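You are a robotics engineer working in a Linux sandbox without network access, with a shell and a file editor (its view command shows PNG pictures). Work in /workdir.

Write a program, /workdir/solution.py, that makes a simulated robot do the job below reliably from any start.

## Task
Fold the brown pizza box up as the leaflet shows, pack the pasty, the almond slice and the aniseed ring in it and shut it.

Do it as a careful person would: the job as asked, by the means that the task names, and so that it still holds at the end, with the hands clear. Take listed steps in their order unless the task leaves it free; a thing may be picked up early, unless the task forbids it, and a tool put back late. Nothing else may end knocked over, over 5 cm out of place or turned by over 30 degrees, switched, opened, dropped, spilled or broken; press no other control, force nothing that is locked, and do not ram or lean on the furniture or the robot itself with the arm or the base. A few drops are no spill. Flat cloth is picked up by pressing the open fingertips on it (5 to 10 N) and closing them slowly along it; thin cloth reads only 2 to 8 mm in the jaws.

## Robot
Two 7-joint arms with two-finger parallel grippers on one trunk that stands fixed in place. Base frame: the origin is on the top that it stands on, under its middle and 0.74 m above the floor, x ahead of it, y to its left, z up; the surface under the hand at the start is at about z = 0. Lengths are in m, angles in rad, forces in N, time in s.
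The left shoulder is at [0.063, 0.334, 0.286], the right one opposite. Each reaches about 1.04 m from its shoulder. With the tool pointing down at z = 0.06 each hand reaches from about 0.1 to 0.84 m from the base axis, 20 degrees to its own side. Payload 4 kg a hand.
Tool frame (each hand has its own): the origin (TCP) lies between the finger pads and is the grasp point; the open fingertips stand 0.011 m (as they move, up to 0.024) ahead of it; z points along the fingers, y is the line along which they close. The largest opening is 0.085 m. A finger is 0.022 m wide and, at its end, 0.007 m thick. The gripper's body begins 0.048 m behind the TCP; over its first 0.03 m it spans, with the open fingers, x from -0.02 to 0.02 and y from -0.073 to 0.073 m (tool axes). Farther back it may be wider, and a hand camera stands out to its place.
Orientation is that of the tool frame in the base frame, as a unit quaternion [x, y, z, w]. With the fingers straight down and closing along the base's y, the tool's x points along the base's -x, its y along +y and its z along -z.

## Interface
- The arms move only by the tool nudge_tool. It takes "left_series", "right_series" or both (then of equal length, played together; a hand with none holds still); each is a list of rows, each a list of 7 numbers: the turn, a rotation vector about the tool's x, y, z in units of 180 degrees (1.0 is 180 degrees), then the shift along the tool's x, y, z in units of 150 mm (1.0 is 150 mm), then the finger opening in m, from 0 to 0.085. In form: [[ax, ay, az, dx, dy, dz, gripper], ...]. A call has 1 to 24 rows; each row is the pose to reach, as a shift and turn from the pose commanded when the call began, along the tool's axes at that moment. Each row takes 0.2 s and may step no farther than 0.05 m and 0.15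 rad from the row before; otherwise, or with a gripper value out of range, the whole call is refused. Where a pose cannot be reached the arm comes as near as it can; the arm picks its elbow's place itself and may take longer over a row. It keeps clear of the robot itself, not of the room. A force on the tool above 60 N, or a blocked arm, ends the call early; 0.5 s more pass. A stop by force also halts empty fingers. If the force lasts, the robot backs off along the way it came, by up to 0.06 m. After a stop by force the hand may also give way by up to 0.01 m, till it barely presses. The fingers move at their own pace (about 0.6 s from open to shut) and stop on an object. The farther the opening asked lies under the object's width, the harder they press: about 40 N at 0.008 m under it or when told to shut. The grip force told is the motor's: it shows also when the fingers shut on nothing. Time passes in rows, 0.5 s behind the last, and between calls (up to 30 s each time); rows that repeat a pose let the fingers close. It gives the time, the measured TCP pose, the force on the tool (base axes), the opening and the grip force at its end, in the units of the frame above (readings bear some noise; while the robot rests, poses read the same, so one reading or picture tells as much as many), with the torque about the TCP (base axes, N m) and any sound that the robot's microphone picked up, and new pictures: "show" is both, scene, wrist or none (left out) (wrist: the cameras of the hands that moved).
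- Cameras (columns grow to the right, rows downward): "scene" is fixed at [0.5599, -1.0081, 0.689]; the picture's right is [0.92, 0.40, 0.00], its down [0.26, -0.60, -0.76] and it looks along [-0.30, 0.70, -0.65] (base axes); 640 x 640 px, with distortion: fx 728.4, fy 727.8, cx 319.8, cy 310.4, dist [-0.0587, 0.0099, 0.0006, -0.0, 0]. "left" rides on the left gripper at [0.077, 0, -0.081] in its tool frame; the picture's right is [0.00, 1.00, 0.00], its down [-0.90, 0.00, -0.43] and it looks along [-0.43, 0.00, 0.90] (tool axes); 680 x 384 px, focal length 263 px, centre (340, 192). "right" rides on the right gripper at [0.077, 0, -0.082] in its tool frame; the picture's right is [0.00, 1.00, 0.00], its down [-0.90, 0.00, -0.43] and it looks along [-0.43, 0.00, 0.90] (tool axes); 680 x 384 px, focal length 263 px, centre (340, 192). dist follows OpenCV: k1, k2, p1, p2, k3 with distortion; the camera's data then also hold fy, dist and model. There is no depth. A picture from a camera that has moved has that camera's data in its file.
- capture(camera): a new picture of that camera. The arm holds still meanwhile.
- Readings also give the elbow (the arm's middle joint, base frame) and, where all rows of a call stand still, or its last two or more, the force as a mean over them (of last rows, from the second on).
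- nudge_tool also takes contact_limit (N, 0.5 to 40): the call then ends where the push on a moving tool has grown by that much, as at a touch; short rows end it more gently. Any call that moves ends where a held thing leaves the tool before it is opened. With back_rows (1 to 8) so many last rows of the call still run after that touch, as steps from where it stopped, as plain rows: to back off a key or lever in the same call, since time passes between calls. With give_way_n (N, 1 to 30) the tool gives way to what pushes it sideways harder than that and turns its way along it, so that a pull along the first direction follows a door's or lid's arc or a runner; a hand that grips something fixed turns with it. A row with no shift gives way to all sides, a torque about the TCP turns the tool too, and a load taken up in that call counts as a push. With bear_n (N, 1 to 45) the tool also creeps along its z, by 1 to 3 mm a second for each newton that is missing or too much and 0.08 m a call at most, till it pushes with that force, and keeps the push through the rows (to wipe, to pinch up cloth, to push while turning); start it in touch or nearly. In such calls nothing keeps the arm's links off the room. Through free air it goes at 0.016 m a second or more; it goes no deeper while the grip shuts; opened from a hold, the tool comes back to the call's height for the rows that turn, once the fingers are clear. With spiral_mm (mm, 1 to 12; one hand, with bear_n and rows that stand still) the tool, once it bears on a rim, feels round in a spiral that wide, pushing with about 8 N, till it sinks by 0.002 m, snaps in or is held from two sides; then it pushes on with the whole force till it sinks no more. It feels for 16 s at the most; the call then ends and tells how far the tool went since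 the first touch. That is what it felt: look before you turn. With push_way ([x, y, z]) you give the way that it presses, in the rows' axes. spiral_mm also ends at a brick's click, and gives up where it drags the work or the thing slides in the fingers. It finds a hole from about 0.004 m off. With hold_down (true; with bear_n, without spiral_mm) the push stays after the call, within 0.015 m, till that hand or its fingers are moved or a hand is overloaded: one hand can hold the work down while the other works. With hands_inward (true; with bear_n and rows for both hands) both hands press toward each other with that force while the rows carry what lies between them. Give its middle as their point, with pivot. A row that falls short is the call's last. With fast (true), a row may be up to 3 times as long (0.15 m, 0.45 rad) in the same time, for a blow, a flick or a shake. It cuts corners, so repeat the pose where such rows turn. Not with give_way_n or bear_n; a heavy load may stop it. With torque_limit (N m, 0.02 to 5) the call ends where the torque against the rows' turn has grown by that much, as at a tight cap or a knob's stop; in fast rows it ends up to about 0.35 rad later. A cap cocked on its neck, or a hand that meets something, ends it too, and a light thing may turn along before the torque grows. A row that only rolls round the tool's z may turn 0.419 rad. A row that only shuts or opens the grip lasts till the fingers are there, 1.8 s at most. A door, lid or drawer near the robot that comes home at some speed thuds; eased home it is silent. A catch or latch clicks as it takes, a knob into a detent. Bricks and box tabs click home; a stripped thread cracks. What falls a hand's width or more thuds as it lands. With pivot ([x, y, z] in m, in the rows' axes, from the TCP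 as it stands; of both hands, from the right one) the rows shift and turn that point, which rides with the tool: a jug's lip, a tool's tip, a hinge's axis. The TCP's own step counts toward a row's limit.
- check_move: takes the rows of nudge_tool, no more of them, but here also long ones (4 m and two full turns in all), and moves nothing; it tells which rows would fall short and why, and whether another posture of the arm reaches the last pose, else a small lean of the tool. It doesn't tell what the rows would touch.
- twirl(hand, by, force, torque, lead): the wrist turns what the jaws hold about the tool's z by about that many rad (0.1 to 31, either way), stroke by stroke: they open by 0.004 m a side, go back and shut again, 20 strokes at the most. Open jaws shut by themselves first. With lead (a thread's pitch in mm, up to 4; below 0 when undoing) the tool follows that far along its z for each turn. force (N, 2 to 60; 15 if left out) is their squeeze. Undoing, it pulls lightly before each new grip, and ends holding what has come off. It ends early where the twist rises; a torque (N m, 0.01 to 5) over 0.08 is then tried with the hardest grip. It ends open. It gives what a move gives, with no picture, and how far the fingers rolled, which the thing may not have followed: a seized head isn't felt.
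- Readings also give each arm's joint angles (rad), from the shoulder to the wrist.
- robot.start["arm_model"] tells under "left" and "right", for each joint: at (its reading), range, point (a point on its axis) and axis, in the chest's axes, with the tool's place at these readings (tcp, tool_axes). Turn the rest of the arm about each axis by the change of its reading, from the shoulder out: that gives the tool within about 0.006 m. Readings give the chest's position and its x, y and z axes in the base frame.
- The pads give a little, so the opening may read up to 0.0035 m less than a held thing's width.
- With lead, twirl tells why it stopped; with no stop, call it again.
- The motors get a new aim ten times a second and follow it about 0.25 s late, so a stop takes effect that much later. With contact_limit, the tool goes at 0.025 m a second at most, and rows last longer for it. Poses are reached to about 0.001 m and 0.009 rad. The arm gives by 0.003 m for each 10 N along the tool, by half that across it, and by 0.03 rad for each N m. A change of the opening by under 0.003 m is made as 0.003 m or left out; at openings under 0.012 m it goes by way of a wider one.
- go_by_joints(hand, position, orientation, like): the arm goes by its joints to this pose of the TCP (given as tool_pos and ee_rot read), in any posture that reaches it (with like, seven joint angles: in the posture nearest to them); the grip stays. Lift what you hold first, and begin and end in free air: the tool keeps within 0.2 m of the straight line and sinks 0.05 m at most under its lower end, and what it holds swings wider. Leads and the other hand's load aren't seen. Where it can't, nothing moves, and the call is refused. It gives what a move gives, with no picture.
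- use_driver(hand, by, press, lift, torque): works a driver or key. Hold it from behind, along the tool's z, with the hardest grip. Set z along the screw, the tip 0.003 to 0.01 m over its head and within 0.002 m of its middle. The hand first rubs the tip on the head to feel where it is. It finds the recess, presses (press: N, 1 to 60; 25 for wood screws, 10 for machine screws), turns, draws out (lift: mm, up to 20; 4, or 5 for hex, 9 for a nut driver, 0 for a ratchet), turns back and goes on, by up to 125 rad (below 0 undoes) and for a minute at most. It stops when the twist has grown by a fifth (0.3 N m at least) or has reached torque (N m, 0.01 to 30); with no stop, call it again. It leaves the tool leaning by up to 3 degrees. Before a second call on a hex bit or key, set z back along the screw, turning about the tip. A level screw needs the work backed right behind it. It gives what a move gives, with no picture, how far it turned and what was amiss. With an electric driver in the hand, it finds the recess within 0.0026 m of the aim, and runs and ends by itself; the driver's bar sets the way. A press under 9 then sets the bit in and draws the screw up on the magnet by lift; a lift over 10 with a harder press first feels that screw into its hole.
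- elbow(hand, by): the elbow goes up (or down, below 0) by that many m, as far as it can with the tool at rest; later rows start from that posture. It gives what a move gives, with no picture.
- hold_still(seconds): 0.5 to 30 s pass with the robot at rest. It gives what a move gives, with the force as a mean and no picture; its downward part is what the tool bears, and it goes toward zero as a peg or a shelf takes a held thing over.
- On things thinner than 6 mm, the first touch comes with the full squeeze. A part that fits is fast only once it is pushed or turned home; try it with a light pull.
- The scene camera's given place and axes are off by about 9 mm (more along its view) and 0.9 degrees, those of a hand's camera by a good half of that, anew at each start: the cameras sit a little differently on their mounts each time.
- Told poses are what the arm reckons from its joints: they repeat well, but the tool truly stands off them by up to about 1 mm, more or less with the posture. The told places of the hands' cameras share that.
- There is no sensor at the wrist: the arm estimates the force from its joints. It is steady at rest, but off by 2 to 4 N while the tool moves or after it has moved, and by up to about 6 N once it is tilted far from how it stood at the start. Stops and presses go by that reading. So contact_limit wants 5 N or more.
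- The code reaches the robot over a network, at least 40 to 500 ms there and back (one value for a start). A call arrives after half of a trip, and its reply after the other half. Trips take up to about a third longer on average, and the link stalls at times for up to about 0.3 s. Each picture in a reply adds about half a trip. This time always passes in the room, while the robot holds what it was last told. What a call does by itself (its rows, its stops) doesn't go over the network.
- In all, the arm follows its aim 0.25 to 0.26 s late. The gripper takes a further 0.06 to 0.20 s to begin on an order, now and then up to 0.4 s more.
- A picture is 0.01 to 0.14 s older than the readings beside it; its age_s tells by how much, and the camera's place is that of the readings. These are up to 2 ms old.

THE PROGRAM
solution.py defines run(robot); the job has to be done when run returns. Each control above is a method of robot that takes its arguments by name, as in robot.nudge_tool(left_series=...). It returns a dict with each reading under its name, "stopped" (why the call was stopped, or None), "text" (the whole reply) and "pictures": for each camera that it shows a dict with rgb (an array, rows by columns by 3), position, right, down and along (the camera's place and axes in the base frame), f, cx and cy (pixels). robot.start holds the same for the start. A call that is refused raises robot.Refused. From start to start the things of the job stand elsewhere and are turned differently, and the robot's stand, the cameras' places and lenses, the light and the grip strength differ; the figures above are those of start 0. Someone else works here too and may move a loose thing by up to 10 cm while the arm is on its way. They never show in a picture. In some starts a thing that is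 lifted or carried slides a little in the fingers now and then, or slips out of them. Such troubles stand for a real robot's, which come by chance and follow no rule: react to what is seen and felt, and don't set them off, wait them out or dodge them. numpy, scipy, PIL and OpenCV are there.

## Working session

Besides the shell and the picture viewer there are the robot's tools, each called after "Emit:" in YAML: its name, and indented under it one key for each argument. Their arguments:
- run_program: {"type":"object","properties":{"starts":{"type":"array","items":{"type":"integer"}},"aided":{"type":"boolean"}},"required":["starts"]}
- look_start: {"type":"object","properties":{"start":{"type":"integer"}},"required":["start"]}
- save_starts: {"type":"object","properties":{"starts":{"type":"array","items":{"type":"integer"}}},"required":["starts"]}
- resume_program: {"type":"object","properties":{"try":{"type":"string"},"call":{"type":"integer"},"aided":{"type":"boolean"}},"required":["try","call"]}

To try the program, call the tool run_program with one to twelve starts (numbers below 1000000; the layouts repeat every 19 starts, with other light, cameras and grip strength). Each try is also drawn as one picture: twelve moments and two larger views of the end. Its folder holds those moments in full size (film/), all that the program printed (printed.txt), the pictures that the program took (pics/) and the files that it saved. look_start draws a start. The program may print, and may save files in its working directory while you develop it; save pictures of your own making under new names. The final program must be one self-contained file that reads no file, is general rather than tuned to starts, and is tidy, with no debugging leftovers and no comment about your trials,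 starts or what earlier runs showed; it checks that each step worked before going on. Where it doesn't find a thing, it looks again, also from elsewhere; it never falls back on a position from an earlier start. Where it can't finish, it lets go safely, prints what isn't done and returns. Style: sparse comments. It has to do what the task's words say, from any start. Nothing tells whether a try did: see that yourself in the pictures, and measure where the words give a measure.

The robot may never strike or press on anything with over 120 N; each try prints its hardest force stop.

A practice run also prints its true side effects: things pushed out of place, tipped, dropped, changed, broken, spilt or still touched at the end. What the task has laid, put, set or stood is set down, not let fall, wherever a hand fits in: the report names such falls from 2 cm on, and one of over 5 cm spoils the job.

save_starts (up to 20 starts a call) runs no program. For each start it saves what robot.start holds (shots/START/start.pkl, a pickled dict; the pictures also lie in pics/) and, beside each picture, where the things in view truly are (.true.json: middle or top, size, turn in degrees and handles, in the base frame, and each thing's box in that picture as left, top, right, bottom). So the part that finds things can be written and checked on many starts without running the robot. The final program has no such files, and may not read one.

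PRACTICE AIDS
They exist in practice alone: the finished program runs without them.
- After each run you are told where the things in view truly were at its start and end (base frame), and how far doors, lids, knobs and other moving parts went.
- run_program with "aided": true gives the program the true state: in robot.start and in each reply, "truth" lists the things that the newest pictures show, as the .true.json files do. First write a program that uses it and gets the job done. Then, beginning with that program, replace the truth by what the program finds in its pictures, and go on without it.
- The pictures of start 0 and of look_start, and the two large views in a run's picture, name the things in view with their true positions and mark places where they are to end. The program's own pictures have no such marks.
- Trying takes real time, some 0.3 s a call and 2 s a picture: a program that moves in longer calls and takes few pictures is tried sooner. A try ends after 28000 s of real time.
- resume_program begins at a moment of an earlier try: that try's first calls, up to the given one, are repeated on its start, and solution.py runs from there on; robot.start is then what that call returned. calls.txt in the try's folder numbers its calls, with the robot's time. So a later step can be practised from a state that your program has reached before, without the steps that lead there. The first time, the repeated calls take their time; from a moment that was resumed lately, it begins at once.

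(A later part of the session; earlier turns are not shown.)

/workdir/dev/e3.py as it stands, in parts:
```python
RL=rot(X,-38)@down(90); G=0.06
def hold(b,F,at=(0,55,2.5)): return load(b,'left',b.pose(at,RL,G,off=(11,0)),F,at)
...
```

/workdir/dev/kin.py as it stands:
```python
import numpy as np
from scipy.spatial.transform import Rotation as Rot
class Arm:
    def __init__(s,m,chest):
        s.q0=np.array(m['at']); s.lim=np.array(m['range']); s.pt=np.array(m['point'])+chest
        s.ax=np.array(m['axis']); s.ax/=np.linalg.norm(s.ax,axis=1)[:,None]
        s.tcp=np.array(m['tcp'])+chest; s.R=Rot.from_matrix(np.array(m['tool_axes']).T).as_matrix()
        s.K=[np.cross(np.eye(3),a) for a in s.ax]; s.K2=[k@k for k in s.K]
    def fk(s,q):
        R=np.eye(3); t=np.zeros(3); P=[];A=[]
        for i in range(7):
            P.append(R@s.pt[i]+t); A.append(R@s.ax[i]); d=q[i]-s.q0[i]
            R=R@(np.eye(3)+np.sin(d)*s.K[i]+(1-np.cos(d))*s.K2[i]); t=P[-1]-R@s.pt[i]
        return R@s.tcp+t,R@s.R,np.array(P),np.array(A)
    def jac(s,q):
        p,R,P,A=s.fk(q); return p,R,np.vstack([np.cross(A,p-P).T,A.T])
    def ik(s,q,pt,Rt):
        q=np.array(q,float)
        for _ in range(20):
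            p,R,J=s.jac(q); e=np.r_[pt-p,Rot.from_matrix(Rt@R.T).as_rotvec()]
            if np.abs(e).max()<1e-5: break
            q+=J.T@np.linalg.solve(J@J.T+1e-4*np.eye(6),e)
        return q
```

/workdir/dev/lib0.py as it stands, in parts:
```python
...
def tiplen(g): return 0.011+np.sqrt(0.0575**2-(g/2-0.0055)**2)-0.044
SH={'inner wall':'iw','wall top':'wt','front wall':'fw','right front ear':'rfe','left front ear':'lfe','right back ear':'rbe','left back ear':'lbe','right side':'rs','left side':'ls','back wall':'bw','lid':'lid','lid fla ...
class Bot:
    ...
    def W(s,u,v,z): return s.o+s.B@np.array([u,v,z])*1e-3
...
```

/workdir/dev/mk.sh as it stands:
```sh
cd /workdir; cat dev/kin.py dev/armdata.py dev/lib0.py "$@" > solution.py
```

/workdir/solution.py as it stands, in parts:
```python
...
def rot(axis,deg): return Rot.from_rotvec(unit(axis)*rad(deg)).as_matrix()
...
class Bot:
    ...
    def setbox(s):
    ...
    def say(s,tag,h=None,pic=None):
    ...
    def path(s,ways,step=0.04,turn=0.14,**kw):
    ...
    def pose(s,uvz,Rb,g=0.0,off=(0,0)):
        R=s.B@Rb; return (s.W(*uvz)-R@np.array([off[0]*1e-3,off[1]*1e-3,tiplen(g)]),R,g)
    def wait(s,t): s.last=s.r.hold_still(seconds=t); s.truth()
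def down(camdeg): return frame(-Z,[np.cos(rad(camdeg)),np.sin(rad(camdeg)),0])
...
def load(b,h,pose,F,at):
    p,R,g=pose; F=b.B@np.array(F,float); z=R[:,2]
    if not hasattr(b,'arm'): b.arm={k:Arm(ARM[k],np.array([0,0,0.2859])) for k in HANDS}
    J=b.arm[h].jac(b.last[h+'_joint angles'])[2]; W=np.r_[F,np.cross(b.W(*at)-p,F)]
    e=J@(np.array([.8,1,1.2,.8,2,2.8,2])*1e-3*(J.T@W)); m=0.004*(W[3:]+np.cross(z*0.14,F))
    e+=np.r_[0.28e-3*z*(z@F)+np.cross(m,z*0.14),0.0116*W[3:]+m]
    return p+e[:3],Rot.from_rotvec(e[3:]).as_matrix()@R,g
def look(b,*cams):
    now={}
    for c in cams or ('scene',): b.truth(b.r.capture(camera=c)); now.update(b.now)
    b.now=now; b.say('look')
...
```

Emit:
resume_program:
  try: "010_start1"
  call: 25
  aided: true

```text
start 1: the program ran to its end; ended at 125 s after 22 calls; force stops 0; side effects: bake box is still touched; picture: runs/014_start1/film.png
truly, at the start (base frame, m): brown pizza box middle [0.345, -0.419, 0.002], turned 17.0 degrees; pasty middle [0.609, -0.513, 0.023], turned 137.0 degrees; brown pizza box inside top [0.344, -0.417, 0.003], turned 17.0 degrees; almond slice middle [0.553, -0.574, 0.023], turned 137.0 degrees; aniseed ring middle [0.495, -0.637, 0.022], turned 137.0 degrees; brown pizza box inner wall middle [0.391, -0.567, 0.002], turned to 0.0 degrees (shut 90.0, open 0.0); baking board middle [0.553, -0.574, 0.006], turned 137.0 degrees; brown pizza box wall top middle [0.384, -0.546, 0.002], turned to 0.0 degrees (shut 90.0, open 0.0); brown pizza box right front ear middle [0.478, -0.494, 0.002], turned to 0.0 degrees (shut 90.0, open 0.0); brown pizza box front wall middle [0.377, -0.525, 0.002], turned to -0.0 degrees (shut 90.0, open 0.0); brown pizza box lid flap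 middle [0.251, -0.116, 0.002], turned to 0.0 degrees (shut 90.0, open 0.0); brown pizza box right lid wing middle [0.372, -0.181, 0.002], turned to 0.0 degrees (shut 90.0, open 0.0); brown pizza box leaflet middle [0.563, -0.186, 0.133], turned -50.0 degrees; brown pizza box left front ear middle [0.277, -0.557, 0.002], turned to 0.0 degrees (shut 90.0, open 0.0); brown pizza box right side middle [0.446, -0.387, 0.002], turned to 0.0 degrees (shut 90.0, open 0.0); brown pizza box lid middle [0.28, -0.212, 0.002], turned to 0.0 degrees (shut 90.0, open 0.0)
truly, at the end (base frame, m): brown pizza box middle [0.344, -0.421, 0.001], turned 17.0 degrees; pasty middle [0.609, -0.513, 0.023], turned 137.0 degrees; brown pizza box inside top [0.344, -0.419, 0.003], turned 17.0 degrees; almond slice middle [0.553, -0.574, 0.023], turned 137.0 degrees; aniseed ring middle [0.495, -0.637, 0.022], turned 137.0 degrees; brown pizza box back wall middle [0.311, -0.315, 0.002], turned to 0.4 degrees (shut 90.0, open 0.0); brown pizza box right side middle [0.43, -0.394, 0.02], turned to 80.1 degrees (shut 90.0, open 0.0); brown pizza box left back ear middle [0.226, -0.343, 0.02], turned to -0.5 degrees (shut 90.0, open 0.0); brown pizza box right back ear middle [0.398, -0.289, 0.02], turned to -0.8 degrees (shut 90.0, open 0.0); brown pizza box left side middle [0.259, -0.448, 0.02], turned to 79.7 degrees (shut 90.0, open 0.0); brown pizza box right front ear middle [0.464, -0.501, 0.02], turned to -0.8 degrees (shut 90.0, open 0.0); brown pizza box front wall middle [0.378, -0.527, 0.002], turned to -0.0 degrees (shut 90.0, open 0.0); brown pizza box lid middle [0.28, -0.215, 0.002], turned to -0.4 degrees (shut 90.0, open 0.0); brown pizza box wall top middle [0.384, -0.548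, 0.002], turned to -0.0 degrees (shut 90.0, open 0.0); brown pizza box inner wall middle [0.391, -0.569, 0.002], turned to -0.0 degrees (shut 90.0, open 0.0); brown pizza box left lid wing middle [0.187, -0.241, 0.002], turned to -0.0 degrees (shut 90.0, open 0.0)
truly, parts that move: brown pizza box inner wall turns from 90 (shut) to 0 (open) degrees: 0 at the start, 0 to 0 on the way, -0 at the end; brown pizza box wall top turns from 90 (shut) to 0 (open) degrees: 0 at the start, 0 to 0 on the way, -0 at the end; brown pizza box right front ear turns from 90 (shut) to 0 (open) degrees: 0 at the start, -0.8 to 0 on the way, -0.8 at the end; brown pizza box front wall turns from 90 (shut) to 0 (open) degrees: -0 at the start, -0 to -0 on the way, -0 at the end; brown pizza box lid flap turns from 90 (shut) to 0 (open) degrees: 0 at the start, 0 to 0 on the way, 0 at the end; brown pizza box right lid wing turns from 90 (shut) to 0 (open) degrees: 0 at the start, 0 to 0 on the way, 0 at the end; brown pizza box left front ear turns from 90 (shut) to 0 (open) degrees: 0 at the start, -0.4 to 0 on the way, -0.3 at the end; brown pizza box right side turns from 90 (shut) to 0 (open) degrees: 0 at the start, 0 to 134.6 on the way, 80.1 at the end
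40s look: rbe=-0 rs=68 ls=63 box[-0.3 -0.3  1. ] y18.0 t0 taken
43s 135: rfe=-0 rbe=-0 lbe=-0 rs=68 ls=134 box[-0.3 -0.3  1. ] y18.0 t0 | r tip[-37.2 -41.5  24.1] F[-4.1 -0.   4.5] g61.2
45s off: rfe=-0 rbe=-0 lbe=-0 rs=68 ls=68 box[-0.3 -0.3  1. ] y18.0 t0
46s 135: rfe=-0 rbe=-0 lbe=-0 rs=68 ls=134 box[-0.3 -0.3  1. ] y18.0 t0 | r tip[-37.5 -41.1  24.3] F[-3.1  0.2  6.2] g60.8
47s off: rfe=-0 rbe=-0 lbe=-0 rs=68 ls=72 box[-0.3 -0.3  1. ] y18.0 t0
49s 135: rfe=-0 rbe=-0 lbe=-0 rs=68 ls=134 box[-0.3 -0.3  1. ] y18.0 t0 | r tip[-37.6 -41.2  24.1] F[-3.8  1.4  5.1] g60.8
50s off: rfe=-0 rbe=-0 lbe=-0 rs=68 ls=74 box[-0.3 -0.3  1. ] y18.0 t0
52s 135: rfe=-0 rbe=-0 lbe=-0 rs=68 ls=134 box[-0.3 -0.3  1. ] y18.0 t0 | r tip[-37.5 -40.7  24. ] F[-2.5 -2.3  5.3] g60.8
62s held: rfe=-0 rbe=-0 lbe=-1 rs=68 ls=134 box[-0.3 -0.3  1. ] y18.0 t0 | r tip[-37.5 -40.8  23.9] F[-2.4 -2.4  5.3] g60.8
63s off: rbe=-0 lbe=-1 rs=68 ls=80 box[-0.3 -0.3  1. ] y18.0 t0
69s later: rbe=-0 lbe=-1 rs=68 ls=80 box[-0.3 -0.3  1. ] y18.0 t0
74s 135: rfe=-0 rbe=-1 lbe=-1 rs=134 ls=80 box[-0.3 -0.3  1. ] y18.0 t0 | r tip[ 36.2 -20.5  23.7] F[4.2 0.6 4.8] g61.2
85s held: rfe=-1 rbe=-1 lbe=-0 rs=134 ls=80 box[-1.3 -0.   1. ] y17.0 t0 | r tip[ 35.7 -20.6  23.5] F[3.5 0.  5.1] g60.8
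95s held: rfe=-1 rbe=-1 lbe=-0 rs=135 ls=80 box[-1.6 -1.   1. ] y17.0 t0 | r tip[ 35.6 -20.8  23.7] F[ 2.9 -0.4  5.4] g60.8
106s held: rfe=-1 rbe=-1 lbe=-0 rs=135 ls=80 box[-1.6 -1.   1. ] y17.0 t0 | r tip[ 35.3 -20.8  23.7] F[ 2.4 -0.6  5.4] g60.8
117s held: rfe=-1 rbe=-1 lbe=-0 rs=135 ls=80 box[-1.6 -1.   1. ] y17.0 t0 | r tip[ 35.1 -20.8  23.7] F[ 2.1 -0.7  5.6] g60.8
118s off: rfe=-1 rbe=-1 lbe=-0 rs=80 ls=80 box[-1.6 -1.   1. ] y17.0 t0
124s later: rfe=-1 rbe=-1 lbe=-0 rs=80 ls=80 box[-1.6 -1.   1. ] y17.0 t0
```

```bash
cd /workdir
cat > dev/e8.py <<'E'
c=lambda a:np.cos(rad(a)); sn=lambda a:np.sin(rad(a)); e2=lambda a:np.array([c(a),sn(a)])
def over(b,s,v,top):
    RR=rot(Y,5*s)@down(-90); g=0.06; off=(0,30*s*np.sign(RR[0,1]))
    P=lambda u,z,F=(0,0): load(b,'right',b.pose((s*u,v,z),RR,g,off),(s*F[0],0,F[1]),(s*u,v,z))
    D=lambda a,F=8: P(86.5+27*c(a)+1.4*sn(a),1.4+27*sn(a)-1.4*c(a),(-F*sn(a),F*c(a)))
    b.path({'right':[P(118,70),P(118,70),P(115,28)]+[D(a) for a in (90,105,120,135)]+[D(top,16)]}); b.wait(7); b.say(top,'right')
    b.path({'right':[D(110),P(105,30),P(105,70)]}); b.say('off')
FING=np.array([(x,y*w,-z) for x in(-11,11) for y in(-1,1) for z,w in((0,7),(10,12),(16,12),(22,12),(28,12),(34,12))])
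def ear(b,h,s,e,Rb,top):
    H=np.array([86.5*s,88.2*e,0]); pts=FING@Rb.T; z0=10-pts[:,2].min(); pts=pts[pts[:,2]+z0<36]
    def E(a,dz=0,r=30,du=0):
        er=np.array([-s*sn(a),e*c(a),0]); et=np.array([-s*c(a),-e*sn(a),0])
        return b.pose(H+r*er-et*(1.4+(pts@et).max())+Z*(z0+dz)+X*s*du,Rb)
    b.path({h:[E(0,45,du=14)]*2+[E(0,du=14)]+[E(a) for a in np.linspace(0,top,8)]},step=0.03); b.wait(5); b.say(f'ear{top}',h)
    b.path({h:[E(a) for a in (110,80)]+[E(70,50)]},step=0.025); b.say('off')
def press(b,h,at,Rb,g,F,off=(11,0)):
    P=lambda dz,k: load(b,h,b.pose((at[0],at[1],2.5+dz),Rb,g,off),np.array(F)*k,(*at,2.5))
    b.path({h:[P(60,0),P(6,0)]}); b.path({h:[P(0,0),P(0,0.3),P(0,0.65),P(0,1)]}); b.say('hold',h)
    return [P(0,0.65),P(0,0.3),P(0,0),P(3,0),P(60,0)]
def knee(b):
    RR=rot(X,5)@down(0); g=0.06; off=(0,-30*np.sign(RR[1,1]))
    P=lambda w,z,F=(0,0): load(b,'right',b.pose((0,-w,z),RR,g,off),(0,-F[0],F[1]),(0,-w,z))
    pt=lambda a,k,r: np.array([91.5,1.4])+38.2*e2(a)+6.8*e2(a+max(k/2,k-11))+r*e2(a+k)
    A=lambda a,k,F: P(*(pt(a,k,36)-[0,1.2]),-F*e2(a))
    b.path({'right':[P(183,70),P(180,8),P(179,0,(0,-2)),P(174,0,(0,-2)),P(172.5,0,(-7,-2)),P(172.5,0,(-14,-1))]}); b.say('pre',HANDS)
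    b.path({'right':[A(1,3,14),A(4,9,14),A(8,18,14),A(10,26,12),A(10,34,10),A(10,44,8),A(10,54,7),A(10,62,6)]}); b.say('k62','right')
    b.path({'right':[P(168,30),P(184,18),P(190,18)]}); b.say('off')
def run(robot):
    b=Bot(robot); look(b); b.setbox()
    over(b,-1,-40,141); over(b,1,-20,141)
    ear(b,'right',1,-1,down(-90),138); ear(b,'right',-1,-1,down(-90),138)
    b.path({'left':[hold(b,(0,0,-20)),hold(b,(0,0,-10)),hold(b,(0,0,0)),b.pose((0,55,50),RL,G),b.pose((0,120,90),RL,0)]})
    up=press(b,'right',(0,-40),rot(X,15)@down(-90),0.05,(0,0,-15)); look(b); b.setbox()
    ear(b,'left',1,1,rot(X,-20)@down(90),138); ear(b,'left',-1,1,rot(Y,15)@rot(X,-20)@down(90),138)
    b.path({'right':up}); b.path({'right':[b.pose((0,-170,80),down(0),0.06)],'left':[b.pose((0,75,80),RL,G)]})
    press(b,'left',(0,40),RL,G,(0,-3,-35)); look(b); b.setbox()
    knee(b)
E
cat > dev/e9.py <<'E'
def roll(b):
    def pt(a,k,r):
        wt=min(max(k/2,k-11),np.interp(k,[150,180],[97,90]))
        return np.array([91.5,1.4])+38.2*e2(a)+6.8*e2(a+wt)+r*e2(a+k)+1.4*e2(a+k-90)
    def Q(wz,back,g,F=(0,0),t=12):
        RR=rot(X,t)@down(0); at=(0,-wz[0],wz[1])
        return load(b,'right',b.pose(at,RR,g/1e3,(0,np.sign(RR[1,1])*(g/2+back))),(0,-F[0],F[1]),at)
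    b.path({'right':[Q((185,20),7,0)]*4+[Q((180,9),7,0)]})
    b.path({'right':[Q(pt(a,k,36.5)+[2,-8],7,0,-F*e2(a)) for a,k,F in ((1,22,1),(6,40,4),(12,60,6),(20,68,6),(30,70,6))]}); b.say('a30','right')
    D=lambda a,k,g=0: Q(pt(a,k,28.5),7,g,-6*e2(a))
    b.path({'right':[D(a,70) for a in (38,46,54,62)]}); b.say('a62','right')
    b.path({'right':[D(a,70) for a in (70,77,84,90)]}); b.say('a90','right')
    b.path({'right':[D(90,70,g) for g in (4,8,12,16,20,24,28,33)]}); b.say('open','right'); look(b,'right')
    def K(k,w=93):
        p=pt(90,k,np.interp(k,[90,150],[21.5,24])); t=np.interp(k,[120,180],[12,0])
        return Q(p,0,(w-p[0])/c(t),(0,-8*sn(k)),t)
    b.path({'right':[K(80,96),K(90,95),K(100,94),K(110)]}); b.say('k110','right')
    b.path({'right':[K(125),K(140)]}); b.say('k140','right'); look(b,'right')
    b.path({'right':[K(150),K(160)]}); b.say('k160','right')
    b.path({'right':[K(170),K(180)]}); b.say('k180','right'); look(b,'right')
    b.path({'right':[b.pose((0,-88.1,15),down(0),0.003)]*2}); b.say('squeeze','right'); look(b,'right')
    b.path({'right':[b.pose((0,-88.1,15),down(0),0.03)]*3}); b.say('open','right')
    b.path({'right':[b.pose((0,-88,90),down(0),0.06)]}); look(b,'right','scene')
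def run(robot):
    b=Bot(robot); look(b); b.setbox(); roll(b)
E
sh dev/mk.sh dev/e3.py dev/e9.py dev/e8.py; echo "    roll(b)" >> solution.py
```

```text
(no output)
```

Emit:
resume_program:
  try: "010_start1"
  call: 25
  aided: true

```text
start 1: the program ran to its end; ended at 154 s after 49 calls; force stops 0; side effects: bake box is still touched; picture: runs/015_start1/film.png
truly, at the start (base frame, m): brown pizza box middle [0.345, -0.419, 0.002], turned 17.0 degrees; pasty middle [0.609, -0.513, 0.023], turned 137.0 degrees; brown pizza box inside top [0.344, -0.417, 0.003], turned 17.0 degrees; almond slice middle [0.553, -0.574, 0.023], turned 137.0 degrees; aniseed ring middle [0.495, -0.637, 0.022], turned 137.0 degrees; brown pizza box inner wall middle [0.391, -0.567, 0.002], turned to 0.0 degrees (shut 90.0, open 0.0); baking board middle [0.553, -0.574, 0.006], turned 137.0 degrees; brown pizza box wall top middle [0.384, -0.546, 0.002], turned to 0.0 degrees (shut 90.0, open 0.0); brown pizza box right front ear middle [0.478, -0.494, 0.002], turned to 0.0 degrees (shut 90.0, open 0.0); brown pizza box front wall middle [0.377, -0.525, 0.002], turned to -0.0 degrees (shut 90.0, open 0.0); brown pizza box lid flap middle [0.251, -0.116, 0.002], turned to 0.0 degrees (shut 90.0, open 0.0); brown pizza box right lid wing middle [0.372, -0.181, 0.002], turned to 0.0 degrees (shut 90.0, open 0.0); brown pizza box leaflet middle [0.563, -0.186, 0.133], turned -50.0 degrees; brown pizza box left front ear middle [0.277, -0.557, 0.002], turned to 0.0 degrees (shut 90.0, open 0.0); brown pizza box right side middle [0.446, -0.387, 0.002], turned to 0.0 degrees (shut 90.0, open 0.0); brown pizza box lid middle [0.28, -0.212, 0.002],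 turned to 0.0 degrees (shut 90.0, open 0.0)
truly, at the end (base frame, m): brown pizza box middle [0.338, -0.412, 0.001], turned 18.0 degrees; pasty middle [0.609, -0.513, 0.023], turned 137.0 degrees; brown pizza box inside top [0.338, -0.41, 0.003], turned 18.0 degrees; almond slice middle [0.553, -0.574, 0.023], turned 137.0 degrees; aniseed ring middle [0.495, -0.637, 0.022], turned 137.0 degrees; brown pizza box back wall middle [0.305, -0.306, 0.002], turned to 0.3 degrees (shut 90.0, open 0.0); brown pizza box right back ear middle [0.376, -0.302, 0.024], turned to 77.1 degrees (shut 90.0, open 0.0); brown pizza box left back ear middle [0.245, -0.343, 0.023], turned to 76.5 degrees (shut 90.0, open 0.0); brown pizza box right side middle [0.424, -0.385, 0.02], turned to 79.9 degrees (shut 90.0, open 0.0); brown pizza box left side middle [0.253, -0.439, 0.02], turned to 81.2 degrees (shut 90.0, open 0.0); brown pizza box right front ear middle [0.431, -0.481, 0.024], turned to 76.2 degrees (shut 90.0, open 0.0); brown pizza box left front ear middle [0.303, -0.522, 0.024], turned to 74.1 degrees (shut 90.0, open 0.0); brown pizza box front wall middle [0.372, -0.517, 0.002], turned to -0.0 degrees (shut 90.0, open 0.0); brown pizza box wall top middle [0.379, -0.539, 0.002], turned to 11.1 degrees (shut 90.0, open 0.0); brown pizza box inner wall middle [0.385, -0.559, 0.006], turned to -1.4 degrees (shut 90.0, open 0.0); brown pizza box lid middle [0.273, -0.206, 0.002], turned to -0.3 degrees (shut 90.0, open 0.0)
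truly, parts that move: brown pizza box inner wall turns from 90 (shut) to 0 (open) degrees: 0 at the start, -1.4 to 0 on the way, -1.4 at the end; brown pizza box wall top turns from 90 (shut) to 0 (open) degrees: 0 at the start, 0 to 11.1 on the way, 11.1 at the end; brown pizza box right front ear turns from 90 (shut) to 0 (open) degrees: 0 at the start, -12.3 to 131.5 on the way, 76.2 at the end; brown pizza box front wall turns from 90 (shut) to 0 (open) degrees: -0 at the start, -0 to 0.2 on the way, -0 at the end; brown pizza box lid flap turns from 90 (shut) to 0 (open) degrees: 0 at the start, 0 to 0 on the way, 0 at the end; brown pizza box right lid wing turns from 90 (shut) to 0 (open) degrees: 0 at the start, 0 to 0 on the way, 0 at the end; brown pizza box left front ear turns from 90 (shut) to 0 (open) degrees: 0 at the start, -16.6 to 128.8 on the way, 74.1 at the end; brown pizza box right side turns from 90 (shut) to 0 (open) degrees: 0 at the start, 0 to 140.1 on the way, 79.9 at the end
 lfe=74 rbe=77 lbe=76 rs=80 ls=81 box[-0.4 -0.1  1. ] y18.0 t0 | l tip[ 0.3 31.2  9. ] F[-1.4  3.7 31.6] g62.4
126s look: rfe=76 lfe=74 rbe=77 lbe=76 rs=80 ls=81 box[-0.4 -0.1  1. ] y18.0 t0
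129s pre: rfe=76 lfe=74 rbe=77 lbe=76 rs=80 ls=81 box[-0.4 -0.1  1. ] y18.0 t0 | l tip[ 0.4 31.2  9. ] F[-1.4  3.7 31.5] g62.4 | r tip[  -0.5 -141.4    3.1] F[ -0.7 -13.    0.9] g61.2
131s k62: iw=-1 wt=11 rfe=76 lfe=74 rbe=77 lbe=76 rs=80 ls=81 box[-0.4 -0.1  1. ] y18.0 t0 | r tip[  -1.1 -109.5   49.2] F[ 0.1 -0.8 -0.3] g59.5
133s off: iw=-1 wt=11 rfe=76 lfe=74 rbe=77 lbe=76 rs=80 ls=81 box[-0.4 -0.1  1. ] y18.0 t0
136s a30: iw=-1 wt=11 rfe=76 lfe=74 rbe=77 lbe=76 rs=80 ls=81 box[-0.4 -0.1  1. ] y18.0 t0 | r tip[  -0.9 -124.3   52.6] F[ 0.3 -1.1  0.9] g0.0
138s a62: iw=-1 wt=11 rfe=76 lfe=74 rbe=77 lbe=76 rs=80 ls=81 box[-0.4 -0.1  1. ] y18.0 t0 | r tip[ -1.  -92.3  59.3] F[ 0.6 -0.4 -0.6] g0.0
139s a90: iw=-1 wt=11 rfe=76 lfe=74 rbe=77 lbe=76 rs=80 ls=81 box[-0.4 -0.1  1. ] y18.0 t0 | r tip[ -0.3 -65.6  50.6] F[-0.  -1.8 -0.2] g0.0
141s open: iw=-1 wt=11 rfe=76 lfe=74 rbe=77 lbe=76 rs=80 ls=81 box[-0.4 -0.1  1. ] y18.0 t0 | r tip[ -0.3 -81.9  46.9] F[ 0.5  0.4 -0.8] g33.1
141s look: iw=-1 wt=11 rfe=76 lfe=74 rbe=77 lbe=76 rs=80 ls=81 box[-0.4 -0.1  1. ] y18.0 t0
144s k110: iw=-1 wt=11 rfe=76 lfe=74 rbe=77 lbe=76 rs=80 ls=81 box[-0.4 -0.1  1. ] y18.0 t0 | r tip[ -0.6 -77.7  26.8] F[-0.4  0.3  1.3] g30.0
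145s k140: iw=-1 wt=11 rfe=76 lfe=74 rbe=77 lbe=76 rs=80 ls=81 box[-0.4 -0.1  1. ] y18.0 t0 | r tip[ -0.8 -80.3  18.4] F[ 0.2 -0.4 -0.2] g25.2
145s look: iw=-1 wt=11 rfe=76 lfe=74 rbe=77 lbe=76 rs=80 ls=81 box[-0.4 -0.1  1. ] y18.0 t0
147s k160: iw=-1 wt=11 rfe=76 lfe=74 rbe=77 lbe=76 rs=80 ls=81 box[-0.4 -0.1  1. ] y18.0 t0 | r tip[  0.  -83.6  15.7] F[ 0.2  0.4 -0.4] g17.9
148s k180: iw=-1 wt=11 rfe=76 lfe=74 rbe=77 lbe=76 rs=80 ls=81 box[-0.4 -0.1  1. ] y18.0 t0 | r tip[ -0.5 -88.5  15.7] F[ 0.1 -0.3 -0.1] g10.0
148s look: iw=-1 wt=11 rfe=76 lfe=74 rbe=77 lbe=76 rs=80 ls=81 box[-0.4 -0.1  1. ] y18.0 t0
150s squeeze: iw=-1 wt=11 rfe=76 lfe=74 rbe=77 lbe=76 rs=80 ls=81 box[-0.4 -0.1  1. ] y18.0 t0 | r tip[  0.2 -88.5  15.7] F[ 0.  -0.2  0.3] g2.3
150s look: iw=-1 wt=11 rfe=76 lfe=74 rbe=77 lbe=76 rs=80 ls=81 box[-0.4 -0.1  1. ] y18.0 t0
152s open: iw=-1 wt=11 rfe=76 lfe=74 rbe=77 lbe=76 rs=80 ls=81 box[-0.4 -0.1  1. ] y18.0 t0 | r tip[  0.2 -88.2  15.5] F[ 0.5 -0.4  0.4] g30.4
153s look: iw=-1 wt=11 rfe=76 lfe=74 rbe=77 lbe=76 rs=80 ls=81 box[-0.4 -0.1  1. ] y18.0 t0
```

```bash
cd /workdir; head -17 runs/015_start1/printed.txt | cut -c1-170; sed -n '52,62p' runs/015_start1/calls.txt | cut -c1-100
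python3 - <<'E'
s=open('dev/e9.py').read()
a=s.index("    b.path({'right':[Q((185,20)"); e=s.index("    D=lambda a,k,g=0")
s=s[:a]+'''    RR=rot(X,5)@down(0); off=(0,-30*np.sign(RR[1,1]))
    P=lambda w,z,F=(0,0): load(b,'right',b.pose((0,-w,z),RR,0.06,off),(0,-F[0],F[1]),(0,-w,z))
    A=lambda a,k,F,T: P(*(pt(a,k,36)+[0,0.2]),-F*e2(a)+T*e2(a+90))
    b.path({'right':[P(183,70),P(180,8),P(179,0,(0,-2)),P(174,0,(0,-2)),P(172.5,0,(-5,-2)),P(172.5,0,(-9,-1))]})
    b.path({'right':[A(2,3,9,0.3),A(6,9,9,1),A(11,18,9,1.5),A(19,19,9,1.5),A(27,19,9,1.5)]}); b.say('a27','right')
    b.path({'right':[A(18,10,5,0.7),A(9,2,0,0),P(178,15),P(190,20)]}); b.say('off')
    b.path({'right':[Q((185,20),7,0)]*4+[Q((180,7),7,0)]})
    E=lambda a,k,F,T=0: Q(pt(a,k,36.5)+[1,-7],7,0,-F*e2(a)+T*e2(a+90))
    b.path({'right':[E(9,1,0),E(9,2,5),E(18,10,8,0.7),E(26,19,10,1),E(27,24,13)]}); b.say('k24','right')
    b.path({'right':[E(27,32,11),E(27,42,8),E(28,55,7),E(30,70,6)]}); b.say('a30','right')
'''+s[e:]
open('dev/e9.py','w').write(s)
E
sh dev/mk.sh dev/e3.py dev/e8.py dev/e9.py
```

```text
40s look: rbe=-0 rs=68 ls=63 box[-0.3 -0.3  1. ] y18.0 t0 taken
51s 141: rfe=-0 lfe=-17 rbe=-0 lbe=-17 rs=68 ls=142 box[-0.3 -0.3  1. ] y18.0 t0 | r tip[-34.5 -41.4  21.3] F[-3.6 -0.3 10.2] g61.2
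52s off: lfe=-3 rbe=-0 lbe=-3 rs=68 ls=83 box[-0.3 -0.3  1. ] y18.0 t0
63s 141: rfe=-12 lfe=-3 rbe=-12 lbe=-3 rs=140 ls=83 box[-0.3 -0.3  1. ] y18.0 t0 | r tip[ 34.4 -19.7  21.2] F[ 3.8 -1.7  9.8] g61.2
64s off: lbe=-3 rs=83 ls=83 box[-0.3 -0.3  1. ] y18.0 t0
74s ear138: rfe=132 lfe=-3 lbe=-3 rs=82 ls=83 box[-0.3 -0.3  1. ] y18.0 t0 | r tip[ 53.  -78.7   9.8] F[-0.4 -0.1  0.1] g0.0
76s off: rfe=76 lbe=-3 rs=81 ls=83 box[-0.3 -0.3  1. ] y18.0 t0
86s ear138: rfe=76 lfe=128 lbe=-3 rs=81 ls=84 box[-1.3 -0.   1. ] y18.0 t0 | r tip[-54.2 -78.4  10.3] F[ 0.9 -1.3  0.5] g0.0
87s off: rfe=76 lfe=74 lbe=-3 rs=81 ls=82 box[-1.3 -0.   1. ] y17.0 t0
93s hold: rfe=76 lfe=74 lbe=-3 rs=81 ls=82 box[-5.5  9.7  2. ] y18.0 t0 | r tip[  1.2 -29.9   5.4] F[ 1.3  1.4 13.7] g51.2
93s look: rfe=76 lfe=74 lbe=-3 rs=81 ls=82 box[-5.5  9.7  2. ] y18.0 t0
104s ear138: rfe=76 lfe=74 rbe=132 lbe=-3 rs=80 ls=82 box[-0.4 -0.1  2. ] y18.0 t0 | l tip[56.4 75.8 14.1] F[-0.6  1.7  0. ] g0.0
106s off: rfe=76 lfe=74 rbe=77 lbe=-3 rs=80 ls=82 box[-0.4 -0.1  2. ] y18.0 t0
116s ear138: rfe=76 lfe=74 rbe=77 lbe=132 rs=80 ls=82 box[-0.4 -0.1  2. ] y18.0 t0 | l tip[-56.5  74.3  15.8] F[ 0.9 -0.1 -0.7] g0.0
118s off: rfe=76 lfe=74 lbe=76 rs=80 ls=81 box[-0.4 -0.1  2. ] y18.0 t0
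126s hold: rfe=76 lfe=74 rbe=77 lbe=76 rs=80 ls=81 box[-0.4 -0.1  1. ] y18.0 t0 | l tip[ 0.3 31.2  9. ] F[-1.4  3.7 31.6] g62.4
126s look: rfe=76 lfe=74 rbe=77 lbe=76 rs=80 ls=81 box[-0.4 -0.1  1. ] y18.0 t0
52 126.4 s nudge_tool
53 126.7 s capture
54 128.9 s nudge_tool
55 131.2 s nudge_tool
56 132.6 s nudge_tool
57 134.3 s nudge_tool
58 136.1 s nudge_tool
59 137.6 s nudge_tool
60 139.1 s nudge_tool
61 141.4 s nudge_tool
62 141.7 s capture
```

Emit:
resume_program:
  try: "015_start1"
  call: 53
  aided: true

```text
start 1: the program ran to its end; ended at 155 s after 23 calls; force stops 0; side effects: bake box is still touched; picture: runs/016_start1/film.png
truly, at the start (base frame, m): brown pizza box middle [0.345, -0.419, 0.002], turned 17.0 degrees; pasty middle [0.609, -0.513, 0.023], turned 137.0 degrees; brown pizza box inside top [0.344, -0.417, 0.003], turned 17.0 degrees; almond slice middle [0.553, -0.574, 0.023], turned 137.0 degrees; aniseed ring middle [0.495, -0.637, 0.022], turned 137.0 degrees; brown pizza box inner wall middle [0.391, -0.567, 0.002], turned to 0.0 degrees (shut 90.0, open 0.0); baking board middle [0.553, -0.574, 0.006], turned 137.0 degrees; brown pizza box wall top middle [0.384, -0.546, 0.002], turned to 0.0 degrees (shut 90.0, open 0.0); brown pizza box right front ear middle [0.478, -0.494, 0.002], turned to 0.0 degrees (shut 90.0, open 0.0); brown pizza box front wall middle [0.377, -0.525, 0.002], turned to -0.0 degrees (shut 90.0, open 0.0); brown pizza box lid flap middle [0.251, -0.116, 0.002], turned to 0.0 degrees (shut 90.0, open 0.0); brown pizza box right lid wing middle [0.372, -0.181, 0.002], turned to 0.0 degrees (shut 90.0, open 0.0); brown pizza box leaflet middle [0.563, -0.186, 0.133], turned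 -50.0 degrees; brown pizza box left front ear middle [0.277, -0.557, 0.002], turned to 0.0 degrees (shut 90.0, open 0.0); brown pizza box right side middle [0.446, -0.387, 0.002], turned to 0.0 degrees (shut 90.0, open 0.0); brown pizza box lid middle [0.28, -0.212, 0.002], turned to 0.0 degrees (shut 90.0, open 0.0)
truly, at the end (base frame, m): brown pizza box middle [0.338, -0.412, 0.001], turned 18.0 degrees; pasty middle [0.609, -0.513, 0.023], turned 137.0 degrees; brown pizza box inside top [0.338, -0.41, 0.003], turned 18.0 degrees; almond slice middle [0.553, -0.574, 0.023], turned 137.0 degrees; aniseed ring middle [0.495, -0.637, 0.022], turned 137.0 degrees; brown pizza box back wall middle [0.305, -0.306, 0.002], turned to 0.3 degrees (shut 90.0, open 0.0); brown pizza box right back ear middle [0.376, -0.302, 0.024], turned to 77.1 degrees (shut 90.0, open 0.0); brown pizza box left back ear middle [0.245, -0.343, 0.023], turned to 76.5 degrees (shut 90.0, open 0.0); brown pizza box right side middle [0.424, -0.385, 0.02], turned to 79.9 degrees (shut 90.0, open 0.0); brown pizza box left side middle [0.253, -0.439, 0.02], turned to 81.2 degrees (shut 90.0, open 0.0); brown pizza box front wall middle [0.372, -0.517, 0.004], turned to 6.2 degrees (shut 90.0, open 0.0); brown pizza box right front ear middle [0.431, -0.481, 0.024], turned to 76.2 degrees (shut 90.0, open 0.0); brown pizza box left front ear middle [0.303, -0.522, 0.024], turned to 74.0 degrees (shut 90.0, open 0.0); brown pizza box wall top middle [0.378, -0.538, 0.007], turned to 9.2 degrees (shut 90.0, open 0.0); brown pizza box inner wall middle [0.385, -0.559, 0.012], turned to -1.3 degrees (shut 90.0, open 0.0); brown pizza box lid middle [0.273, -0.206, 0.002], turned to -0.3 degrees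 (shut 90.0, open 0.0)
truly, parts that move: brown pizza box inner wall turns from 90 (shut) to 0 (open) degrees: 0 at the start, -1.3 to 14.1 on the way, -1.3 at the end; brown pizza box wall top turns from 90 (shut) to 0 (open) degrees: 0 at the start, 0 to 21.4 on the way, 9.2 at the end; brown pizza box right front ear turns from 90 (shut) to 0 (open) degrees: 0 at the start, -12.3 to 131.5 on the way, 76.2 at the end; brown pizza box front wall turns from 90 (shut) to 0 (open) degrees: -0 at the start, -0 to 24.3 on the way, 6.2 at the end; brown pizza box lid flap turns from 90 (shut) to 0 (open) degrees: 0 at the start, 0 to 0 on the way, 0 at the end; brown pizza box right lid wing turns from 90 (shut) to 0 (open) degrees: 0 at the start, 0 to 0 on the way, 0 at the end; brown pizza box left front ear turns from 90 (shut) to 0 (open) degrees: 0 at the start, -16.6 to 128.8 on the way, 74 at the end; brown pizza box right side turns from 90 (shut) to 0 (open) degrees: 0 at the start, 0 to 140.1 on the way, 79.9 at the end
127s look: rfe=76 lfe=74 rbe=77 lbe=76 rs=80 ls=81 box[-0.4 -0.1  1. ] y18.0 t0 taken
131s a27: iw=10 wt=12 fw=24 rfe=76 lfe=74 rbe=77 lbe=76 rs=80 ls=81 box[-0.4 -0.1  1. ] y18.0 t0 | r tip[   0.1 -125.5   48.9] F[ 0.8 -6.2  0.4] g60.5
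133s off: iw=1 wt=1 fw=8 rfe=76 lfe=74 rbe=77 lbe=76 rs=80 ls=81 box[-0.4 -0.1  1. ] y18.0 t0
136s k24: iw=14 wt=21 fw=22 rfe=76 lfe=74 rbe=77 lbe=76 rs=80 ls=81 box[-0.4 -0.1  1. ] y18.0 t0 | r tip[   0.2 -160.4   41.6] F[  0.9 -10.    5.8] g0.0
138s a30: iw=-1 wt=9 fw=6 rfe=76 lfe=74 rbe=77 lbe=76 rs=80 ls=81 box[-0.4 -0.1  1. ] y18.0 t0 | r tip[  -0.3 -124.2   53.4] F[ 0.3 -0.2 -0.8] g0.0
139s a62: iw=-1 wt=9 fw=6 rfe=76 lfe=74 rbe=77 lbe=76 rs=80 ls=81 box[-0.4 -0.1  1. ] y18.0 t0 | r tip[ -0.4 -92.9  59.7] F[-0.  -1.8 -0.3] g0.0
141s a90: iw=-1 wt=9 fw=6 rfe=76 lfe=74 rbe=77 lbe=76 rs=80 ls=81 box[-0.4 -0.1  1. ] y18.0 t0 | r tip[ -0.6 -66.   50.7] F[ 0.3 -1.  -0.4] g0.0
143s open: iw=-1 wt=9 fw=6 rfe=76 lfe=74 rbe=77 lbe=76 rs=80 ls=81 box[-0.4 -0.1  1. ] y18.0 t0 | r tip[ -0.2 -82.8  47. ] F[ 0.5 -0.2  0.5] g33.1
143s look: iw=-1 wt=9 fw=6 rfe=76 lfe=74 rbe=77 lbe=76 rs=80 ls=81 box[-0.4 -0.1  1. ] y18.0 t0
145s k110: iw=-1 wt=9 fw=6 rfe=76 lfe=74 rbe=77 lbe=76 rs=80 ls=81 box[-0.4 -0.1  1. ] y18.0 t0 | r tip[ -0.3 -77.9  26.5] F[ 0.8 -0.4 -0.5] g30.0
147s k140: iw=-1 wt=9 fw=6 rfe=76 lfe=74 rbe=77 lbe=76 rs=80 ls=81 box[-0.4 -0.1  1. ] y18.0 t0 | r tip[  0.2 -81.2  18.4] F[1.  0.4 0. ] g25.2
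147s look: iw=-1 wt=9 fw=6 rfe=76 lfe=74 rbe=77 lbe=76 rs=80 ls=81 box[-0.4 -0.1  1. ] y18.0 t0
148s k160: iw=-1 wt=9 fw=6 rfe=76 lfe=74 rbe=77 lbe=76 rs=80 ls=81 box[-0.4 -0.1  1. ] y18.0 t0 | r tip[  0.5 -83.8  15.5] F[-0.2  0.7 -0.4] g17.9
150s k180: iw=-1 wt=9 fw=6 rfe=76 lfe=74 rbe=77 lbe=76 rs=80 ls=81 box[-0.4 -0.1  1. ] y18.0 t0 | r tip[  0.3 -88.6  16.3] F[ 0.4 -0.1  0.1] g10.0
150s look: iw=-1 wt=9 fw=6 rfe=76 lfe=74 rbe=77 lbe=76 rs=80 ls=81 box[-0.4 -0.1  1. ] y18.0 t0
151s squeeze: iw=-1 wt=9 fw=6 rfe=76 lfe=74 rbe=77 lbe=76 rs=80 ls=81 box[-0.4 -0.1  1. ] y18.0 t0 | r tip[ -0.  -88.5  15.1] F[ 0.7 -0.5  0.3] g2.3
151s look: iw=-1 wt=9 fw=6 rfe=76 lfe=74 rbe=77 lbe=76 rs=80 ls=81 box[-0.4 -0.1  1. ] y18.0 t0
153s open: iw=-1 wt=9 fw=6 rfe=76 lfe=74 rbe=77 lbe=76 rs=80 ls=81 box[-0.4 -0.1  1. ] y18.0 t0 | r tip[  0.1 -88.6  15.2] F[ 0.8 -0.5  0.4] g30.4
155s look: iw=-1 wt=9 fw=6 rfe=76 lfe=74 rbe=77 lbe=76 rs=80 ls=81 box[-0.4 -0.1  1. ] y18.0 t0
```

```bash
cd /workdir; sed -n '54,60p' runs/016_start1/calls.txt; cat > dev/e10.py <<'E'
def pt(a,k,r):
    wt=min(max(k/2,k-11),np.interp(k,[150,180],[97,90]))
    return np.array([91.5,1.4])+38.2*e2(a)+6.8*e2(a+wt)+r*e2(a+k)+1.4*e2(a+k-90)
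def rel(b,h='right'):
    a,w,i=[b.now[n]['now'] for n in ('front wall','wall top','inner wall')]
    p=np.array([91.5,1.4])+38.2*e2(a)+6.8*e2(a+w)+36.5*e2(a+w+i)+1.4*e2(a+w+i-90)
    R=Rot.from_quat(b.last[h+'_ee_rot']).as_matrix(); g=b.last[h+'_finger_gap']; d=R.T@(b.W(0,-p[0],p[1])-b.last[h+'_tool_pos']-R[:,2]*tiplen(g))*1e3
    print(f"a={a:.0f} wt={w:.0f} iw={i:.0f} edge up {-d[2]:.1f} out {abs(d[1])-g*500:.1f} F{b.B.T@b.last[h+'_ft_force']} g{g*1e3:.1f}",*[f"{SH[n]}={b.now[n]['now']:.0f}" for n in ('right front ear','left front ear','right side','left side') if n in b.now],*[l for l in b.last['text'].split('\n') if not l.startswith(('t:','left_','right_','chest','left joints','right joints'))])
def run(robot):
    b=Bot(robot); look(b); b.setbox()
    def Q(wz,back,g,F=(0,0),t=12):
        RR=rot(X,t)@down(0); at=(0,-wz[0],wz[1])
        return load(b,'right',b.pose(at,RR,g/1e3,(0,np.sign(RR[1,1])*(g/2+back))),(0,-F[0],F[1]),at)
    b.path({'right':[Q((185,20),7,0)]*4+[Q((180,7),7,0)]})
    E=lambda a,k,F,T=0: Q(pt(a,k,36.5)+[1,-7],7,0,-F*e2(a)+T*e2(a+90))
    for w in [E(9,1,0),E(9,2,5),E(18,10,8,0.7),E(26,19,10,1),E(27,24,13),E(27,28,12),E(27,32,11),E(27,37,9.5),E(27,42,8),E(28,48,7),E(28,55,7)]:
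        b.path({'right':[w]}); rel(b)
    look(b,'right')
E
sh dev/mk.sh dev/e3.py dev/e8.py dev/e10.py; python3 -c "
import cv2,glob
i=cv2.imread(sorted(glob.glob('runs/016_start1/pics/*right.png'))[-2]); cv2.imwrite('pics/a.png',cv2.convertScaleAbs(cv2.resize(i[205:325,270:410],None,fx=5,fy=5,interpolation=cv2.INTER_CUBIC),alpha=1.8))"
```

```text
54 127.0 s capture
55 129.4 s nudge_tool
56 131.1 s nudge_tool
57 132.6 s nudge_tool
58 134.4 s nudge_tool
59 136.1 s nudge_tool
60 137.6 s nudge_tool
```

View /workdir/pics/a.png

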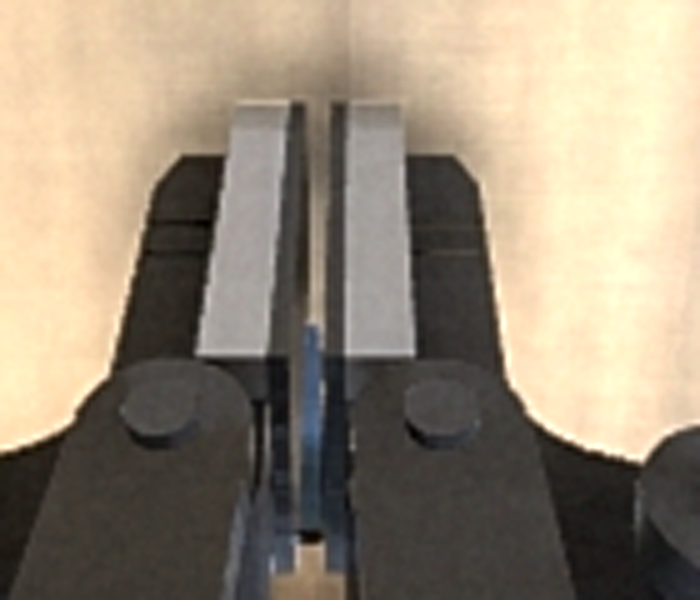

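Emit:
resume_program:
  try: "016_start1"
  call: 57
  aided: true

```text
start 1: the program ran to its end; ended at 145 s after 14 calls; force stops 0; side effects: bake box is still touched; picture: runs/017_start1/film.png
truly, at the start (base frame, m): brown pizza box middle [0.345, -0.419, 0.002], turned 17.0 degrees; pasty middle [0.609, -0.513, 0.023], turned 137.0 degrees; brown pizza box inside top [0.344, -0.417, 0.003], turned 17.0 degrees; almond slice middle [0.553, -0.574, 0.023], turned 137.0 degrees; aniseed ring middle [0.495, -0.637, 0.022], turned 137.0 degrees; brown pizza box inner wall middle [0.391, -0.567, 0.002], turned to 0.0 degrees (shut 90.0, open 0.0); baking board middle [0.553, -0.574, 0.006], turned 137.0 degrees; brown pizza box wall top middle [0.384, -0.546, 0.002], turned to 0.0 degrees (shut 90.0, open 0.0); brown pizza box right front ear middle [0.478, -0.494, 0.002], turned to 0.0 degrees (shut 90.0, open 0.0); brown pizza box front wall middle [0.377, -0.525, 0.002], turned to -0.0 degrees (shut 90.0, open 0.0); brown pizza box lid flap middle [0.251, -0.116, 0.002], turned to 0.0 degrees (shut 90.0, open 0.0); brown pizza box right lid wing middle [0.372, -0.181, 0.002], turned to 0.0 degrees (shut 90.0, open 0.0); brown pizza box leaflet middle [0.563, -0.186, 0.133], turned -50.0 degrees; brown pizza box left front ear middle [0.277, -0.557, 0.002], turned to 0.0 degrees (shut 90.0, open 0.0); brown pizza box right side middle [0.446, -0.387, 0.002], turned to 0.0 degrees (shut 90.0, open 0.0); brown pizza box lid middle [0.28, -0.212, 0.002], turned to 0.0 degrees (shut 90.0, open 0.0)
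truly, at the end (base frame, m): brown pizza box middle [0.338, -0.412, 0.001], turned 18.0 degrees; pasty middle [0.609, -0.513, 0.023], turned 137.0 degrees; brown pizza box inside top [0.338, -0.41, 0.003], turned 18.0 degrees; almond slice middle [0.553, -0.574, 0.023], turned 137.0 degrees; aniseed ring middle [0.495, -0.637, 0.022], turned 137.0 degrees; brown pizza box inner wall middle [0.385, -0.558, 0.013], turned to -1.0 degrees (shut 90.0, open 0.0); brown pizza box wall top middle [0.378, -0.538, 0.007], turned to 9.8 degrees (shut 90.0, open 0.0); brown pizza box back wall middle [0.305, -0.306, 0.001], turned to 0.3 degrees (shut 90.0, open 0.0); brown pizza box front wall middle [0.372, -0.517, 0.004], turned to 7.2 degrees (shut 90.0, open 0.0); brown pizza box right back ear middle [0.376, -0.302, 0.024], turned to 77.1 degrees (shut 90.0, open 0.0); brown pizza box left back ear middle [0.245, -0.343, 0.023], turned to 76.5 degrees (shut 90.0, open 0.0); brown pizza box left front ear middle [0.303, -0.522, 0.024], turned to 74.1 degrees (shut 90.0, open 0.0); brown pizza box right front ear middle [0.431, -0.481, 0.024], turned to 76.2 degrees (shut 90.0, open 0.0); brown pizza box right side middle [0.424, -0.384, 0.02], turned to 79.9 degrees (shut 90.0, open 0.0); brown pizza box left side middle [0.253, -0.438, 0.02], turned to 81.2 degrees (shut 90.0, open 0.0); brown pizza box lid middle [0.273, -0.205, 0.002], turned to -0.2 degrees (shut 90.0, open 0.0)
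truly, parts that move: brown pizza box inner wall turns from 90 (shut) to 0 (open) degrees: 0 at the start, -1.1 to 14.2 on the way, -1 at the end; brown pizza box wall top turns from 90 (shut) to 0 (open) degrees: 0 at the start, 0 to 30 on the way, 9.8 at the end; brown pizza box right front ear turns from 90 (shut) to 0 (open) degrees: 0 at the start, 0 to 76.2 on the way, 76.2 at the end; brown pizza box front wall turns from 90 (shut) to 0 (open) degrees: -0 at the start, -0 to 24.3 on the way, 7.2 at the end; brown pizza box lid flap turns from 90 (shut) to 0 (open) degrees: 0 at the start, 0 to 0 on the way, 0 at the end; brown pizza box right lid wing turns from 90 (shut) to 0 (open) degrees: 0 at the start, 0 to 0 on the way, 0 at the end; brown pizza box left front ear turns from 90 (shut) to 0 (open) degrees: 0 at the start, 0 to 74.1 on the way, 74.1 at the end; brown pizza box right side turns from 90 (shut) to 0 (open) degrees: 0 at the start, 0 to 79.9 on the way, 79.9 at the end
133s look: iw=1 wt=1 fw=8 rfe=76 lfe=74 rbe=77 lbe=76 rs=80 ls=81 box[-0.4 -0.1  1. ] y18.0 t0
a=8 wt=1 iw=1 edge up 6.6 out 10.1 F[ 0.  -0.9  0.1] g0.0 rfe=76 lfe=74 rs=80 ls=81
a=9 wt=1 iw=1 edge up 6.6 out 9.8 F[ 0.8 -5.6  0.5] g0.0 rfe=76 lfe=74 rs=80 ls=81
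a=17 wt=6 iw=5 edge up 6.8 out 9.8 F[ 2.2 -7.5  0.5] g0.0 rfe=76 lfe=74 rs=80 ls=81
a=23 wt=13 iw=12 edge up 7.1 out 10.0 F[ 1.5 -9.   3.1] g0.0 rfe=76 lfe=74 rs=80 ls=81
a=22 wt=19 iw=14 edge up 7.0 out 10.1 F[  1.1 -10.2   5.2] g0.0 rfe=76 lfe=74 rs=80 ls=81
a=21 wt=27 iw=14 edge up 6.7 out 10.1 F[ 1.1 -7.8  4.1] g0.0 rfe=76 lfe=74 rs=80 ls=81
a=17 wt=28 iw=13 edge up 1.7 out 3.5 F[-0.2 -7.3  3.3] g0.0 rfe=76 lfe=74 rs=80 ls=81
a=17 wt=30 iw=13 edge up 0.9 out 2.0 F[ 0.5 -6.3  3.2] g0.0 rfe=76 lfe=74 rs=80 ls=81
a=7 wt=10 iw=-1 edge up -22.7 out 31.3 F[-0.6  0.4  0.7] g0.0 rfe=76 lfe=74 rs=80 ls=81
a=7 wt=10 iw=-1 edge up -24.9 out 35.7 F[0.  0.  0.4] g0.0 rfe=76 lfe=74 rs=80 ls=81
a=7 wt=10 iw=-1 edge up -25.6 out 41.6 F[-0.1 -0.5 -0.4] g0.0 rfe=76 lfe=74 rs=80 ls=81
145s look: iw=-1 wt=10 fw=7 rfe=76 lfe=74 rbe=77 lbe=76 rs=80 ls=81 box[-0.4 -0.1  1. ] y18.0 t0
```

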